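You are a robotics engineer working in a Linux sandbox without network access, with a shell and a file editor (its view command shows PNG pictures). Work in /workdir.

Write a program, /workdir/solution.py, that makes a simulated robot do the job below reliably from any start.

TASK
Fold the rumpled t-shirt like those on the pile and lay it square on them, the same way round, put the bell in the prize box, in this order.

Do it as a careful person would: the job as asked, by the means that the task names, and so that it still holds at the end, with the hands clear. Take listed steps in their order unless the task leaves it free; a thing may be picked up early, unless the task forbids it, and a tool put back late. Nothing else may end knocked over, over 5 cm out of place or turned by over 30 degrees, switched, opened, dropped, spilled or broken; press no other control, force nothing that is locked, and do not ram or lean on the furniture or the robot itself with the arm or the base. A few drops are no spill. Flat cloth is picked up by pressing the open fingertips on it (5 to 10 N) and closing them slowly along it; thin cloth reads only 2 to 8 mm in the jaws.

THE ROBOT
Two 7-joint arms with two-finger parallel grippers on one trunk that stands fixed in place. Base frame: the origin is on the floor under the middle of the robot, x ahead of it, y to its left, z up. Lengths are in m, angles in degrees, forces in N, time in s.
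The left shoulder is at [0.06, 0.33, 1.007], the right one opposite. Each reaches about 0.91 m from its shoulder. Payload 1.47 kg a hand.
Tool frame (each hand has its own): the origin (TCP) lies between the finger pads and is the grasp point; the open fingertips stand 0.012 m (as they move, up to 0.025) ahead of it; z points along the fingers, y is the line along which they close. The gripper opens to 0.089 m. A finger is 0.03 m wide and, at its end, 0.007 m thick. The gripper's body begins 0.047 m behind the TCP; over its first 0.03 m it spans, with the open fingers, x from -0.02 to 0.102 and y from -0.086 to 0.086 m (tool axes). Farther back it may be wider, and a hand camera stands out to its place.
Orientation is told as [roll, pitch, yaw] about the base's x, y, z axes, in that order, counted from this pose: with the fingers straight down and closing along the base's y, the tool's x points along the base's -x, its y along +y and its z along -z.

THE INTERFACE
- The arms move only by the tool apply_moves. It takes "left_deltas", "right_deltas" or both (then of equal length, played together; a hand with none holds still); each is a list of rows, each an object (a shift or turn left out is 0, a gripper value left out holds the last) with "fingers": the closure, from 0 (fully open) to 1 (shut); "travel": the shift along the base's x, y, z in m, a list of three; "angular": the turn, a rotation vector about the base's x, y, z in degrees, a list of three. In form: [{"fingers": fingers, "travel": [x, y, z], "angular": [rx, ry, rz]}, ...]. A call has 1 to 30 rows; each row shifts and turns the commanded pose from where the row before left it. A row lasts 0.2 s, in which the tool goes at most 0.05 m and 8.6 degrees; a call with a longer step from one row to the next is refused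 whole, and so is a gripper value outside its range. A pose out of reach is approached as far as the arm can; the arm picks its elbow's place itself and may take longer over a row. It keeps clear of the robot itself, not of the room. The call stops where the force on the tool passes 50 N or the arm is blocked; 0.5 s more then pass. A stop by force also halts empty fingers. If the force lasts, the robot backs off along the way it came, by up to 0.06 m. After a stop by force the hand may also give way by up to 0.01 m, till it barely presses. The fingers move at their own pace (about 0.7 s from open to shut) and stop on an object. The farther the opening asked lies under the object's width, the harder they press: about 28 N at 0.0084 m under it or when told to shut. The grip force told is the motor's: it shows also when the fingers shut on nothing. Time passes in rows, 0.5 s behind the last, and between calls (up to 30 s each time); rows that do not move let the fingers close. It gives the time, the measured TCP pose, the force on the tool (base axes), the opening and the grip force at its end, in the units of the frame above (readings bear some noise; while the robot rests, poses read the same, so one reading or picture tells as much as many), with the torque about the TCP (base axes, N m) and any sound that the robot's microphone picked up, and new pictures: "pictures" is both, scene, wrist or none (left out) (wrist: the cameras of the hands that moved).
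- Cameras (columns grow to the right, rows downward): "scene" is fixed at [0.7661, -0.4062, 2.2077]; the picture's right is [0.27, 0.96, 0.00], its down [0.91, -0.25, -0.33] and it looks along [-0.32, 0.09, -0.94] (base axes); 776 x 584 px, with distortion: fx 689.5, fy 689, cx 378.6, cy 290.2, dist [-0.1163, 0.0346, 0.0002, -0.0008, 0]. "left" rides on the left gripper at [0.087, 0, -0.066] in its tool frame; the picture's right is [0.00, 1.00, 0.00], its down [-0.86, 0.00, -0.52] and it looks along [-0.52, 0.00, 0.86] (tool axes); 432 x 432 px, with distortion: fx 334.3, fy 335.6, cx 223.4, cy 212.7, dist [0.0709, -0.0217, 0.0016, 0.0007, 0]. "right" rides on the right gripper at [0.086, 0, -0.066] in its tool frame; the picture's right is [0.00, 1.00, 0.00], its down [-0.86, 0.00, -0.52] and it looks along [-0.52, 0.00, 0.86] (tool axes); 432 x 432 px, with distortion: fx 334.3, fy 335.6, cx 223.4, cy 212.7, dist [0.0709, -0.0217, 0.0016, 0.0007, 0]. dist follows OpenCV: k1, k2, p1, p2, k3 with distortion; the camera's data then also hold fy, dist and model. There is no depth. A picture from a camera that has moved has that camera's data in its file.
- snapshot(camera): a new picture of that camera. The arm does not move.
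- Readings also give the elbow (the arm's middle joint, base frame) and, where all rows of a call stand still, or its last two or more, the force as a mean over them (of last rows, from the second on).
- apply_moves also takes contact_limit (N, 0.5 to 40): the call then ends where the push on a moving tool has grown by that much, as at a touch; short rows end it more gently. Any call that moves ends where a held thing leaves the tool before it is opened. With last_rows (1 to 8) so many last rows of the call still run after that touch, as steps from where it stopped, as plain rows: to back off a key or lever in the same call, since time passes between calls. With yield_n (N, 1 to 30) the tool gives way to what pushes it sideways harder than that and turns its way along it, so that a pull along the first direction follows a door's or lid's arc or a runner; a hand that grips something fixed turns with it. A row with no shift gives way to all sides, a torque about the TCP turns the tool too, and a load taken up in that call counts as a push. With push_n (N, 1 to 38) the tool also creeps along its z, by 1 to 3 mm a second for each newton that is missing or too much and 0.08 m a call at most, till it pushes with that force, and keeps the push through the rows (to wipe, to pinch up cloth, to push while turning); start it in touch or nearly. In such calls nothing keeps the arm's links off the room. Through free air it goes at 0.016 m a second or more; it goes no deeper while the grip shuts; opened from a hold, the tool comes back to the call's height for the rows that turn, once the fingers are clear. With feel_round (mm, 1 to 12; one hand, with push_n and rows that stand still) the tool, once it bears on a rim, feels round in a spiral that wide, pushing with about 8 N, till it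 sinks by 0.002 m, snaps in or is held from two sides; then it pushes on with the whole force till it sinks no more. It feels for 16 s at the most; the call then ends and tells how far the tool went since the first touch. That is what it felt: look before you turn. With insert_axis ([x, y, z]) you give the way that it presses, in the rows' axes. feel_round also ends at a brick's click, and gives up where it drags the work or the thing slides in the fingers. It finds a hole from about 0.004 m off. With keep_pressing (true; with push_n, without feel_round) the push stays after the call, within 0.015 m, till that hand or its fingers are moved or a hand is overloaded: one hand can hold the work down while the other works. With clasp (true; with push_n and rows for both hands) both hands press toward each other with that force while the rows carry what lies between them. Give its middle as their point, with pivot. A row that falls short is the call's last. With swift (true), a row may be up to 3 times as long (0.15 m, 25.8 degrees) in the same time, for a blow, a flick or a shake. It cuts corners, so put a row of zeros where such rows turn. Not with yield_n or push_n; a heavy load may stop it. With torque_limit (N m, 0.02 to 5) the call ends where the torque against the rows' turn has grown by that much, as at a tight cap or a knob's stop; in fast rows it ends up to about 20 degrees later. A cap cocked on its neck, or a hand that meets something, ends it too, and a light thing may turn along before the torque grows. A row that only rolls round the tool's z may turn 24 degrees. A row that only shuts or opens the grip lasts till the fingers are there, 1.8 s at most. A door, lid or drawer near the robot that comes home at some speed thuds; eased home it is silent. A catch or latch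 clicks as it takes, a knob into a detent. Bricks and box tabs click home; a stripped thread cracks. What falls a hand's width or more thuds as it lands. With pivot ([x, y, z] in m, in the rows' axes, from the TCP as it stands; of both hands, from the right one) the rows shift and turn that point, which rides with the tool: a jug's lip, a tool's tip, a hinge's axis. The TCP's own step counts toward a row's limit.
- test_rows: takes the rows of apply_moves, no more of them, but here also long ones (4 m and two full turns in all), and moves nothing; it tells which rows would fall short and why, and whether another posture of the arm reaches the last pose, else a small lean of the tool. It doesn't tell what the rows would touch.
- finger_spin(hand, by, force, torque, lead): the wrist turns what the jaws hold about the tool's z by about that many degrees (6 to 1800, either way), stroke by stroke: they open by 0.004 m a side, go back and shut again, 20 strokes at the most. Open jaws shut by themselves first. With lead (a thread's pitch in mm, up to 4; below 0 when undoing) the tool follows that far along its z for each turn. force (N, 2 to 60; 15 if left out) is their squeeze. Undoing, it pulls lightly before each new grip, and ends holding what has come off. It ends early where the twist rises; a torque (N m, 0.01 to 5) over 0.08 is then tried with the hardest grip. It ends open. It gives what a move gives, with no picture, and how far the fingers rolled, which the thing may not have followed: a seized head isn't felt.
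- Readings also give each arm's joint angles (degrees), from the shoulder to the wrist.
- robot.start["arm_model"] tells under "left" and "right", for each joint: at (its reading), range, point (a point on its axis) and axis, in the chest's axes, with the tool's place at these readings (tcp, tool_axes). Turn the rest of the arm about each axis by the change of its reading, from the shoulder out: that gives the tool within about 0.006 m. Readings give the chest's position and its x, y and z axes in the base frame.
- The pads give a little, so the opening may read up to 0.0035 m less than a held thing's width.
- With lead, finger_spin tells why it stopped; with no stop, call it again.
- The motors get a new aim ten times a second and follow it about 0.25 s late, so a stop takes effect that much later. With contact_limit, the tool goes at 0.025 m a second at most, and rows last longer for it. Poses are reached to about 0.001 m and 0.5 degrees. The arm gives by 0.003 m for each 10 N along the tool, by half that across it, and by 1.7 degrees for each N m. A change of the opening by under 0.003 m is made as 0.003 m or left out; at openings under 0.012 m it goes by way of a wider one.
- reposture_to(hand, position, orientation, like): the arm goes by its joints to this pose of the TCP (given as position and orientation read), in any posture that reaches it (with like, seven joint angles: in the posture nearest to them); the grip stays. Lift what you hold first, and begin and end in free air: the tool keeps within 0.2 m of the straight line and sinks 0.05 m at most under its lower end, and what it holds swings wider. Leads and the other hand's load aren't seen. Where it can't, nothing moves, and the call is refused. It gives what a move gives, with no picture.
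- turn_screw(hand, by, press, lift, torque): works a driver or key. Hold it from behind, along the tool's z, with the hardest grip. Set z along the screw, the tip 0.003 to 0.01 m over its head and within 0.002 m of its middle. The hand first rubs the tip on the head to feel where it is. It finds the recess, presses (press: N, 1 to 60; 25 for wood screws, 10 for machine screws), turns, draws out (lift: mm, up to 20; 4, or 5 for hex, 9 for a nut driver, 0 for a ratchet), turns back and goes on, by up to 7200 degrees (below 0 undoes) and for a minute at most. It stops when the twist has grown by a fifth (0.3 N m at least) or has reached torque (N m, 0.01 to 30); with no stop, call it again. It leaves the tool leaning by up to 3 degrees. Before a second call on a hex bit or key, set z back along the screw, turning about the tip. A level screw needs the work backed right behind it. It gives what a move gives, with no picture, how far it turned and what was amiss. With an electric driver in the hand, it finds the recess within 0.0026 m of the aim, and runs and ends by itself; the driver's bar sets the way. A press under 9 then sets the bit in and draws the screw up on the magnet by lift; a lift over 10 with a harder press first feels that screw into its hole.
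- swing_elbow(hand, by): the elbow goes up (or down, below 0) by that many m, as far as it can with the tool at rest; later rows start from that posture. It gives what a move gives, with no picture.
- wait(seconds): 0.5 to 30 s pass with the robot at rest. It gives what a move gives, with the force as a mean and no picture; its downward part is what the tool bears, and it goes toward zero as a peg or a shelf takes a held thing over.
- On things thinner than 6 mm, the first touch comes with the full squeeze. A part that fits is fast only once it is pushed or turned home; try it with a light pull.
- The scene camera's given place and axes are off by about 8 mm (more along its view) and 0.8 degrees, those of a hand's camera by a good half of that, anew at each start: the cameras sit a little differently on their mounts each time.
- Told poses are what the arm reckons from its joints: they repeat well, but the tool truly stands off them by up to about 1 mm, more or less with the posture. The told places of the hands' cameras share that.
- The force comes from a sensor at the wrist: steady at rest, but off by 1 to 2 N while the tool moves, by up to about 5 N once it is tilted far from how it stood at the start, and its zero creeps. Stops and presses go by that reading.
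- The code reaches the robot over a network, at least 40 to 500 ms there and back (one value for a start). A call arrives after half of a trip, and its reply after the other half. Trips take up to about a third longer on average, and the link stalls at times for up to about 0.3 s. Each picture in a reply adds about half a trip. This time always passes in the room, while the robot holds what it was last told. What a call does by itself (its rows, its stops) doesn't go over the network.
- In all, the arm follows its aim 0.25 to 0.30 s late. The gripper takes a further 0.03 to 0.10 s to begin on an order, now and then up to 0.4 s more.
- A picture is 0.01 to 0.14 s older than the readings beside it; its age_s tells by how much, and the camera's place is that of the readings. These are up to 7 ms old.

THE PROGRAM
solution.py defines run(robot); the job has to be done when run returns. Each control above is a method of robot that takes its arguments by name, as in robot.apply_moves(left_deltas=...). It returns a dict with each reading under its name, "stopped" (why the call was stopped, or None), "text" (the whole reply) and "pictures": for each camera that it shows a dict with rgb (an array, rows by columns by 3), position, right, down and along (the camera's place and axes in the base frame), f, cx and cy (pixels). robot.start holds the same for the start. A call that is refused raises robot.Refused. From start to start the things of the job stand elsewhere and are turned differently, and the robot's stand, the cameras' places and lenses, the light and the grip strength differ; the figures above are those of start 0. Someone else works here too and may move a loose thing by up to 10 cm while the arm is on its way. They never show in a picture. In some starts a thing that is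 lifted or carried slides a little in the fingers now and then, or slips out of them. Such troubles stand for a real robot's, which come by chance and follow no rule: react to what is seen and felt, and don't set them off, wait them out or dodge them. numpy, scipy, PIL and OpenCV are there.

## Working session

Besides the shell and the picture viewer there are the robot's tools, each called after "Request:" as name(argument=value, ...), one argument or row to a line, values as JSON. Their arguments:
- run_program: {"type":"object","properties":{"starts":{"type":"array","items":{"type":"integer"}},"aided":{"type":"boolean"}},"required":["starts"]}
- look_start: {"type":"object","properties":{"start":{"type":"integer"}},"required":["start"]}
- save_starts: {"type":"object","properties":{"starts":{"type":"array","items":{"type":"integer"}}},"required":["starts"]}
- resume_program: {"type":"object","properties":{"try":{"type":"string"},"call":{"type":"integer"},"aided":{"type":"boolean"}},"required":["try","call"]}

Start 0 reads:
time_s: 0.0
left_position: [0.462, -0.0187, 1.007]
left_orientation: [0.1, 0.1, 0.1]
left_force: [0.0, 0.0, 0.0]
left_moment: [0.0, 0.0, 0.0]
left_width: 0.0887
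left_gripper_force: 0.0
left_joint angles: [25.1, 11.4, 17.6, 96.9, -3.6, 72.4, -136.5]
left_elbow: [0.1498, 0.27, 1.284]
right_position: [0.0687, -0.7305, 1.0395]
right_orientation: [0.0, -0.1, 0.0]
right_force: [0.0, 0.0, 0.0]
right_moment: [0.0, 0.0, 0.0]
right_width: 0.0887
right_gripper_force: 0.1
right_joint angles: [-87.5, -15.2, -1.2, 120.7, -0.2, 74.4, 91.4]
right_elbow: [0.0581, -0.304, 1.3039]
chest position: [-0.0001, -0.0001, 1.0072]
chest axes: [[1.0, 0.0, 0.0], [0.0, 1.0, 0.0], [0.0, 0.0, 1.0]]
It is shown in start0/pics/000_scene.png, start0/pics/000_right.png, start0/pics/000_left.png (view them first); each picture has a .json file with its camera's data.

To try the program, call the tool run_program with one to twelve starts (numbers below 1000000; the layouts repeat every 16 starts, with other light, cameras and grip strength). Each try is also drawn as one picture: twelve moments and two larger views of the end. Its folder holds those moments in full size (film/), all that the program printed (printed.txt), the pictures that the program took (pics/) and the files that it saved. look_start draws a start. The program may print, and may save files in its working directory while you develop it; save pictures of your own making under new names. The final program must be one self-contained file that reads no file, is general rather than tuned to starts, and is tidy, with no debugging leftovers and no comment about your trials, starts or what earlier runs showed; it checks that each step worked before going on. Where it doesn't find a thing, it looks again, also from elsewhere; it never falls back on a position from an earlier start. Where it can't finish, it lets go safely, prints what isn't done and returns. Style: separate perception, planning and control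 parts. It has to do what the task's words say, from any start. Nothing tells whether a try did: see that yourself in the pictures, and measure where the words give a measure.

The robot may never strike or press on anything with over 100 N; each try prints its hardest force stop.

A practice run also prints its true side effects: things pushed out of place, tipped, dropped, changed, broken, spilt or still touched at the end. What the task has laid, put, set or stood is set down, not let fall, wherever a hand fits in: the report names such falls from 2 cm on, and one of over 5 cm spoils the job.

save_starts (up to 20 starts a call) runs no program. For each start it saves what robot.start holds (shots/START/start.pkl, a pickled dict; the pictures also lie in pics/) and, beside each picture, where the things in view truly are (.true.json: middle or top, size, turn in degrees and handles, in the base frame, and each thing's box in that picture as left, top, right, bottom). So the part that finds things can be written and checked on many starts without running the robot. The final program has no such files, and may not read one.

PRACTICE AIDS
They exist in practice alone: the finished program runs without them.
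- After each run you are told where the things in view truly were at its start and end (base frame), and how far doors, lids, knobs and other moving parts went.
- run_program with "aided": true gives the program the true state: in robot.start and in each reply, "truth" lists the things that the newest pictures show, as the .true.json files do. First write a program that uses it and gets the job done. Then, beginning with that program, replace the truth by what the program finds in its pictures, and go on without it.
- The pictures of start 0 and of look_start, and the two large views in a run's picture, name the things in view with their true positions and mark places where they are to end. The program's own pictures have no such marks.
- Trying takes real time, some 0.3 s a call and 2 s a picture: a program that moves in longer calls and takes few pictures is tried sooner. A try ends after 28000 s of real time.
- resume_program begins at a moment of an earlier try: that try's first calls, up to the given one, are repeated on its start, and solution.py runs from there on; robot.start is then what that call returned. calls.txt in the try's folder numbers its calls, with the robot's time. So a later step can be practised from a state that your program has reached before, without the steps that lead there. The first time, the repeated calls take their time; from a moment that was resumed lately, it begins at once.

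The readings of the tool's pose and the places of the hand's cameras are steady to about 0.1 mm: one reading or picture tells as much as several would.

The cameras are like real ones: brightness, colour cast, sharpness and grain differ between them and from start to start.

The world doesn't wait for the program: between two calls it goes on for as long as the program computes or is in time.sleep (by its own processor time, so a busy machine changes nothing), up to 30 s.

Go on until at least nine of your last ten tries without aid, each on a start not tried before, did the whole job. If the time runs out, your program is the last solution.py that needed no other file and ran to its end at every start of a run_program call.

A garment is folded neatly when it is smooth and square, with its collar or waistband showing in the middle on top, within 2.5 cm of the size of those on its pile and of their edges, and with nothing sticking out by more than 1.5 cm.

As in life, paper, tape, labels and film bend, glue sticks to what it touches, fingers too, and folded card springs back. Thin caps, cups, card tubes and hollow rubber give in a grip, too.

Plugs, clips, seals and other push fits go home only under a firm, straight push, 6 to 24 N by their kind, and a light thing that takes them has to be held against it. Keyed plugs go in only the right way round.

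```bash
cd /workdir; ls -laR . | head -50; cat start0/pics/*.json; nproc; free -g; python3 -V; pip list 2>/dev/null
```

```text
.:
total 16
drwxr-xr-x  4 agent agent 4096 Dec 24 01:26 .
drwxr-xr-x 22 root  root  4096 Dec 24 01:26 ..
drwxr-xr-x  2 agent agent 4096 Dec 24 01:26 pics
drwxr-xr-x  3 agent agent 4096 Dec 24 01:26 start0

./pics:
total 8
drwxr-xr-x 2 agent agent 4096 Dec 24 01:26 .
drwxr-xr-x 4 agent agent 4096 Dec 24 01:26 ..

./start0:
total 12
drwxr-xr-x 3 agent agent 4096 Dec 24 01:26 .
drwxr-xr-x 4 agent agent 4096 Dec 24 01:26 ..
drwxr-xr-x 2 agent agent 4096 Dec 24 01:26 pics

./start0/pics:
total 1080
drwxr-xr-x 2 agent agent   4096 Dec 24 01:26 .
drwxr-xr-x 3 agent agent   4096 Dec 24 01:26 ..
-rw-r--r-- 1 agent agent    274 Jan  1  1970 000_left.json
-rw-r--r-- 1 agent agent 207257 Jan  1  1970 000_left.png
-rw-r--r-- 1 agent agent    274 Jan  1  1970 000_right.json
-rw-r--r-- 1 agent agent 236629 Jan  1  1970 000_right.png
-rw-r--r-- 1 agent agent    277 Jan  1  1970 000_scene.json
-rw-r--r-- 1 agent agent 637283 Jan  1  1970 000_scene.png
{"position": [0.3763, -0.0188, 1.0731], "right": [-0.0015, 1.0, 0.0006], "down": [0.8571, 0.0011, 0.5151], "along": [0.5151, 0.0012, -0.8571], "f": 334.3, "cx": 223.4, "cy": 212.7, "fy": 335.6, "dist": [0.0709, -0.0217, 0.0016, 0.0007, 0], "model": "radial", "age_s": 0.045}{"position": [-0.018, -0.731, 1.1055], "right": [0.0003, 1.0, -0.0014], "down": [0.8555, 0.0005, 0.5177], "along": [0.5177, -0.0014, -0.8555], "f": 334.3, "cx": 223.4, "cy": 212.7, "fy": 335.6, "dist": [0.0709, -0.0217, 0.0016, 0.0007, 0], "model": "radial", "age_s": 0.021}{"position": [0.7661, -0.4062, 2.2077], "right": [0.2686, 0.9633, 0.0], "down": [0.9091, -0.2535, -0.3306], "along": [-0.3184, 0.0888, -0.9438], "f": 689.5, "cx": 378.6, "cy":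 290.2, "fy": 689.0, "dist": [-0.1163, 0.0346, 0.0002, -0.0008, 0], "model": "radial", "age_s": 0.032}2
               total        used        free      shared  buff/cache   available
Mem:               3           0           3           0           0           3
Swap:              0           0           0
Python 3.13.15
```

View /workdir/start0/pics/000_scene.png

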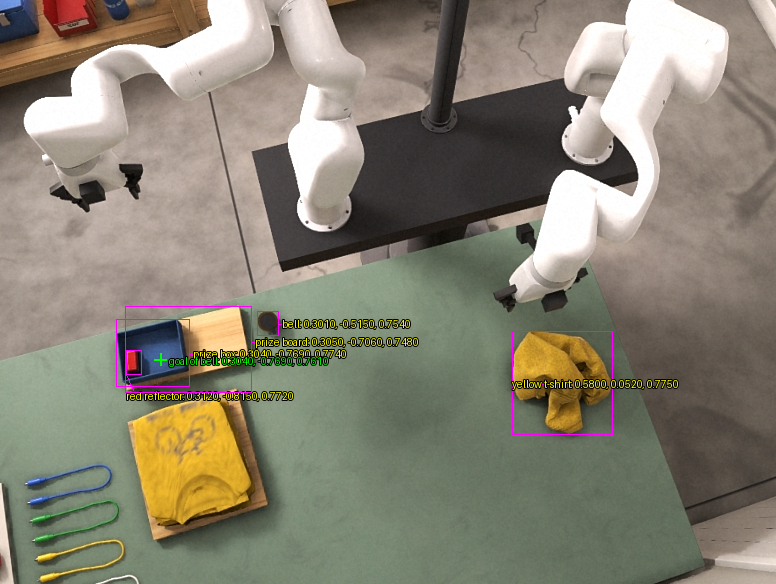

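View /workdir/start0/pics/000_left.png

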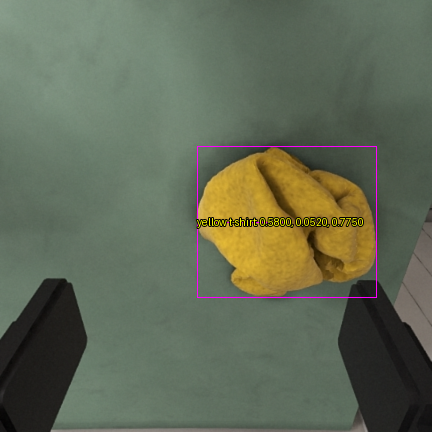

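View /workdir/start0/pics/000_right.png

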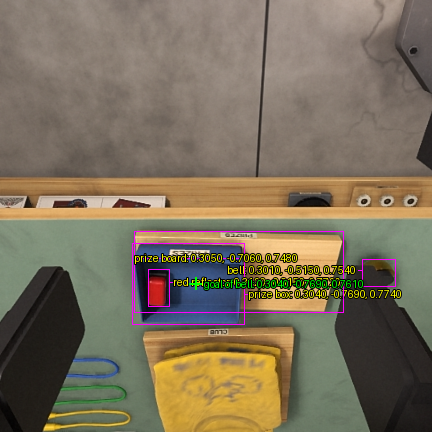

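Request:
save_starts(
  starts=[0,1,2,3,4,5,6,7,8,9,10,11,12,13,14,15],
)

```text
shots/0: start.pkl, pics/000_scene.true.json, pics/000_right.true.json, pics/000_left.true.json
shots/1: start.pkl, pics/000_scene.true.json, pics/000_right.true.json, pics/000_left.true.json
shots/2: start.pkl, pics/000_scene.true.json, pics/000_right.true.json, pics/000_left.true.json
shots/3: start.pkl, pics/000_scene.true.json, pics/000_right.true.json, pics/000_left.true.json
shots/4: start.pkl, pics/000_scene.true.json, pics/000_right.true.json, pics/000_left.true.json
shots/5: start.pkl, pics/000_scene.true.json, pics/000_right.true.json, pics/000_left.true.json
shots/6: start.pkl, pics/000_scene.true.json, pics/000_right.true.json, pics/000_left.true.json
shots/7: start.pkl, pics/000_scene.true.json, pics/000_right.true.json, pics/000_left.true.json
shots/8: start.pkl, pics/000_scene.true.json, pics/000_right.true.json, pics/000_left.true.json
shots/9: start.pkl, pics/000_scene.true.json, pics/000_right.true.json, pics/000_left.true.json
shots/10: start.pkl, pics/000_scene.true.json, pics/000_right.true.json, pics/000_left.true.json
shots/11: start.pkl, pics/000_scene.true.json, pics/000_right.true.json, pics/000_left.true.json
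shots/12: start.pkl, pics/000_scene.true.json, pics/000_right.true.json, pics/000_left.true.json
shots/13: start.pkl, pics/000_scene.true.json, pics/000_right.true.json, pics/000_left.true.json
shots/14: start.pkl, pics/000_scene.true.json, pics/000_right.true.json, pics/000_left.true.json
shots/15: start.pkl, pics/000_scene.true.json, pics/000_right.true.json, pics/000_left.true.json
```

```bash
cd /workdir; python3 -c "
import numpy, scipy, cv2, PIL; print(numpy.__version__, scipy.__version__, cv2.__version__, PIL.__version__)
import pkgutil; print([m.name for m in pkgutil.iter_modules() if 'site-packages' in str(m.module_finder)])"; which gcc g++ cc clang; df -h .
```

```text
2.3.5 1.16.1 4.12.0 12.3.0
['OpenGL', 'PIL', 'absl', 'etils', 'fsspec', 'glfw', 'importlib_resources', 'mujoco', 'numpy', 'scipy', 'typing_extensions', 'zipp']
Filesystem      Size  Used Avail Use% Mounted on
/dev/vda        252G  1.4G   80G   2% /which: no gcc in (/usr/local/sbin:/usr/local/bin:/usr/sbin:/usr/bin:/sbin:/bin)
which: no g++ in (/usr/local/sbin:/usr/local/bin:/usr/sbin:/usr/bin:/sbin:/bin)
which: no cc in (/usr/local/sbin:/usr/local/bin:/usr/sbin:/usr/bin:/sbin:/bin)
which: no clang in (/usr/local/sbin:/usr/local/bin:/usr/sbin:/usr/bin:/sbin:/bin)
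```

```bash
cd /workdir; ls shots/0 shots/0/pics; cat shots/0/pics/000_scene.true.json; echo; python3 -c "
import pickle,pprint
d=pickle.load(open('shots/0/start.pkl','rb'))
for k,v in d.items():
    if k=='pictures':
        for c,p in v.items(): print(c,{a:(b if a!='rgb' else b.shape) for a,b in p.items()})
    else: print(k, repr(v))
"
python3 -c "
import cv2,numpy as np
for b in range(4):
    ims=[cv2.imread(f'shots/{i}/pics/000_scene.png') for i in range(4*b,4*b+4)]
    print([i.shape for i in ims])
    ims=[cv2.resize(i,(776,584)) for i in ims]
    cv2.imwrite(f'/tmp/m{b}.png',np.vstack([np.hstack(ims[:2]),np.hstack(ims[2:])]))
"
```

```text
shots/0:
pics
start.pkl

shots/0/pics:
000_left.json
000_left.png
000_left.true.json
000_right.json
000_right.png
000_right.true.json
000_scene.json
000_scene.png
000_scene.true.json
{"time_s": 0.0, "things": [{"name": "yellow t-shirt", "centre": [0.58, 0.052, 0.775], "corners": [[0.487, 0.031, 0.799], [0.555, -0.042, 0.771], [0.702, 0.034, 0.743], [0.635, 0.157, 0.743]], "top_z": 0.842, "own_corners": [[0.515, 0.042, 0.741], [0.576, 0.076, 0.741], [0.682, 0.017, 0.741], [0.594, 0.009, 0.741]], "lies_open": 0.17, "neck": [0.59, 0.027, 0.816], "box": [512, 331, 612, 434]}, {"name": "bell", "centre": [0.301, -0.515, 0.754], "size": [0.054, 0.044, 0.032], "yaw": 15.0, "tilt": 160, "foot_top_z": [0.73, 0.779], "box": [257, 311, 278, 335]}, {"name": "club box", "top": [0.304, -0.769, 0.761], "size": [0.129, 0.104], "yaw": -92.0}, {"name": "prize box", "centre": [0.304, -0.769, 0.774], "size": [0.135, 0.11, 0.035], "yaw": -92.0, "tilt": 0, "foot_top_z": [0.757, 0.792], "box": [116, 319, 189, 386]}, {"name": "red reflector", "centre": [0.312, -0.815, 0.772], "size": [0.05, 0.026, 0.023], "yaw": -6.0, "tilt": 0, "foot_top_z": [0.761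, 0.784], "box": [126, 350, 141, 374]}, {"name": "prize board", "centre": [0.305, -0.706, 0.748], "size": [0.27, 0.13, 0.017], "yaw": -92.0, "tilt": 0, "foot_top_z": [0.74, 0.757], "box": [125, 306, 251, 392]}]}
stopped None
text 'time_s: 0.0\nleft_position: [0.462, -0.0187, 1.007]\nleft_orientation: [0.1, 0.1, 0.1]\nleft_force: [0.0, 0.0, 0.0]\nleft_moment: [0.0, 0.0, 0.0]\nleft_width: 0.0887\nleft_gripper_force: 0.0\nleft_joint angles: [25.1, 11.4, 17.6, 96.9, -3.6, 72.4, -136.5]\nleft_elbow: [0.1498, 0.27, 1.284]\nright_position: [0.0687, -0.7305, 1.0395]\nright_orientation: [0.0, -0.1, 0.0]\nright_force: [0.0, 0.0, 0.0]\nright_moment: [0.0, 0.0, 0.0]\nright_width: 0.0887\nright_gripper_force: 0.1\nright_joint angles: [-87.5, -15.2, -1.2, 120.7, -0.2, 74.4, 91.4]\nright_elbow: [0.0581, -0.304, 1.3039]\nchest position: [-0.0001, -0.0001, 1.0072]\nchest axes: [[1.0, 0.0, 0.0], [0.0, 1.0, 0.0], [0.0, 0.0, 1.0]]'
time_s 0.0
left_position [0.462, -0.0187, 1.007]
left_orientation [0.1, 0.1, 0.1]
left_force [0.0, 0.0, 0.0]
left_moment [0.0, 0.0, 0.0]
left_width 0.0887
left_gripper_force 0.0
left_joint angles [25.1, 11.4, 17.6, 96.9, -3.6, 72.4, -136.5]
left_elbow [0.1498, 0.27, 1.284]
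right_position [0.0687, -0.7305, 1.0395]
right_orientation [0.0, -0.1, 0.0]
right_force [0.0, 0.0, 0.0]
right_moment [0.0, 0.0, 0.0]
right_width 0.0887
right_gripper_force 0.1
right_joint angles [-87.5, -15.2, -1.2, 120.7, -0.2, 74.4, 91.4]
right_elbow [0.0581, -0.304, 1.3039]
chest position [-0.0001, -0.0001, 1.0072]
chest axes [[1.0, 0.0, 0.0], [0.0, 1.0, 0.0], [0.0, 0.0, 1.0]]
scene {'position': array([ 0.7661, -0.4062,  2.2077]), 'right': array([0.2686, 0.9633, 0.    ]), 'down': array([ 0.9091, -0.2535, -0.3306]), 'along': array([-0.3184,  0.0888, -0.9438]), 'f': 689.5, 'cx': 378.6, 'cy': 290.2, 'fy': 689.0, 'dist': array([-0.1163,  0.0346,  0.0002, -0.0008,  0.    ]), 'model': 'radial', 'age_s': 0.032, 'rgb': (584, 776, 3)}
right {'position': array([-0.018 , -0.731 ,  1.1055]), 'right': array([ 3.0e-04,  1.0e+00, -1.4e-03]), 'down': array([8.555e-01, 5.000e-04, 5.177e-01]), 'along': array([ 0.5177, -0.0014, -0.8555]), 'f': 334.3, 'cx': 223.4, 'cy': 212.7, 'fy': 335.6, 'dist': array([ 0.0709, -0.0217,  0.0016,  0.0007,  0.    ]), 'model': 'radial', 'age_s': 0.021, 'rgb': (432, 432, 3)}
left {'position': array([ 0.3763, -0.0188,  1.0731]), 'right': array([-1.5e-03,  1.0e+00,  6.0e-04]), 'down': array([0.8571, 0.0011, 0.5151]), 'along': array([ 0.5151,  0.0012, -0.8571]), 'f': 334.3, 'cx': 223.4, 'cy': 212.7, 'fy': 335.6, 'dist': array([ 0.0709, -0.0217,  0.0016,  0.0007,  0.    ]), 'model': 'radial', 'age_s': 0.045, 'rgb': (432, 432, 3)}
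arm_model {'left': {'at': [25.07, 11.35, 17.6, 96.92, -3.56, 72.42, -136.46], 'range': [[-175.0, 175.0], [-116.0, 118.0], [-175.0, 175.0], [-3.0, 181.0], [-175.0, 175.0], [-95.0, 178.0], [-175.0, 175.0]], 'point': [[0.06, 0.33, 0.0], [0.06, 0.33, 0.0], [0.1122, 0.3056, 0.2873], [0.15, 0.2704, 0.2774], [0.4073, 0.0334, 0.2468], [0.4073, 0.0334, 0.2468], [0.4623, -0.0187, 0.1497]], 'axis': [[0.0, 0.0, -1.0], [0.4238, 0.9058, 0.0], [-0.1783, 0.0834, -0.9804], [0.6725, 0.7377, -0.0595], [-0.6916, 0.655, 0.3044], [0.6875, 0.7261, -0.0004], [0.002, -0.0014, 1.0]], 'slides': [False, False, False, False, False, False, False], 'tcp': [0.462, -0.0185, -0.0001], 'tool_axes': [[-1.0, -0.0019, 0.002], [-0.0018, 1.0, 0.0014], [-0.002, 0.0014, -1.0]]}, 'right': {'at': [-87.49, -15.19, -1.16, 120.73, -0.25, 74.43, 91.45], 'range': [[-175.0, 175.0], [-116.0, 118.0], [-175.0, 175.0], [-3.0, 181.0], [-175.0, 175.0], [-95.0, 178.0], [-175.0, 175.0]], 'point': [[0.06, -0.33, 0.0], [0.06, -0.33, 0.0], [0.0566, -0.2533, 0.2828], [0.0578, -0.304, 0.2965], [0.0664, -0.6546, 0.2794], [0.0664, -0.6546, 0.2794], [0.0685, -0.7306, 0.1824]], 'axis': [[0.0, 0.0, 1.0], [0.999, 0.0439, 0.0], [-0.0115, 0.2618, 0.9651], [0.9997, 0.0243, 0.0053], [0.0248, -0.9631, -0.268], [0.9997, 0.0254, 0.0012], [0.0012, -0.0003, -1.0]], 'slides': [False, False, False, False, False, False, False], 'tcp': [0.0686, -0.7306, 0.0326], 'tool_axes': [[-1.0, -0.0002, -0.0012], [-0.0002, 1.0, -0.0003], [0.0012, -0.0003, -1.0]]}}
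[(584, 776, 3), (584, 776, 3), (584, 776, 3), (584, 776, 3)]
[(584, 776, 3), (584, 776, 3), (584, 776, 3), (584, 776, 3)]
[(584, 776, 3), (584, 776, 3), (584, 776, 3), (584, 776, 3)]
[(584, 776, 3), (584, 776, 3), (584, 776, 3), (584, 776, 3)]
```

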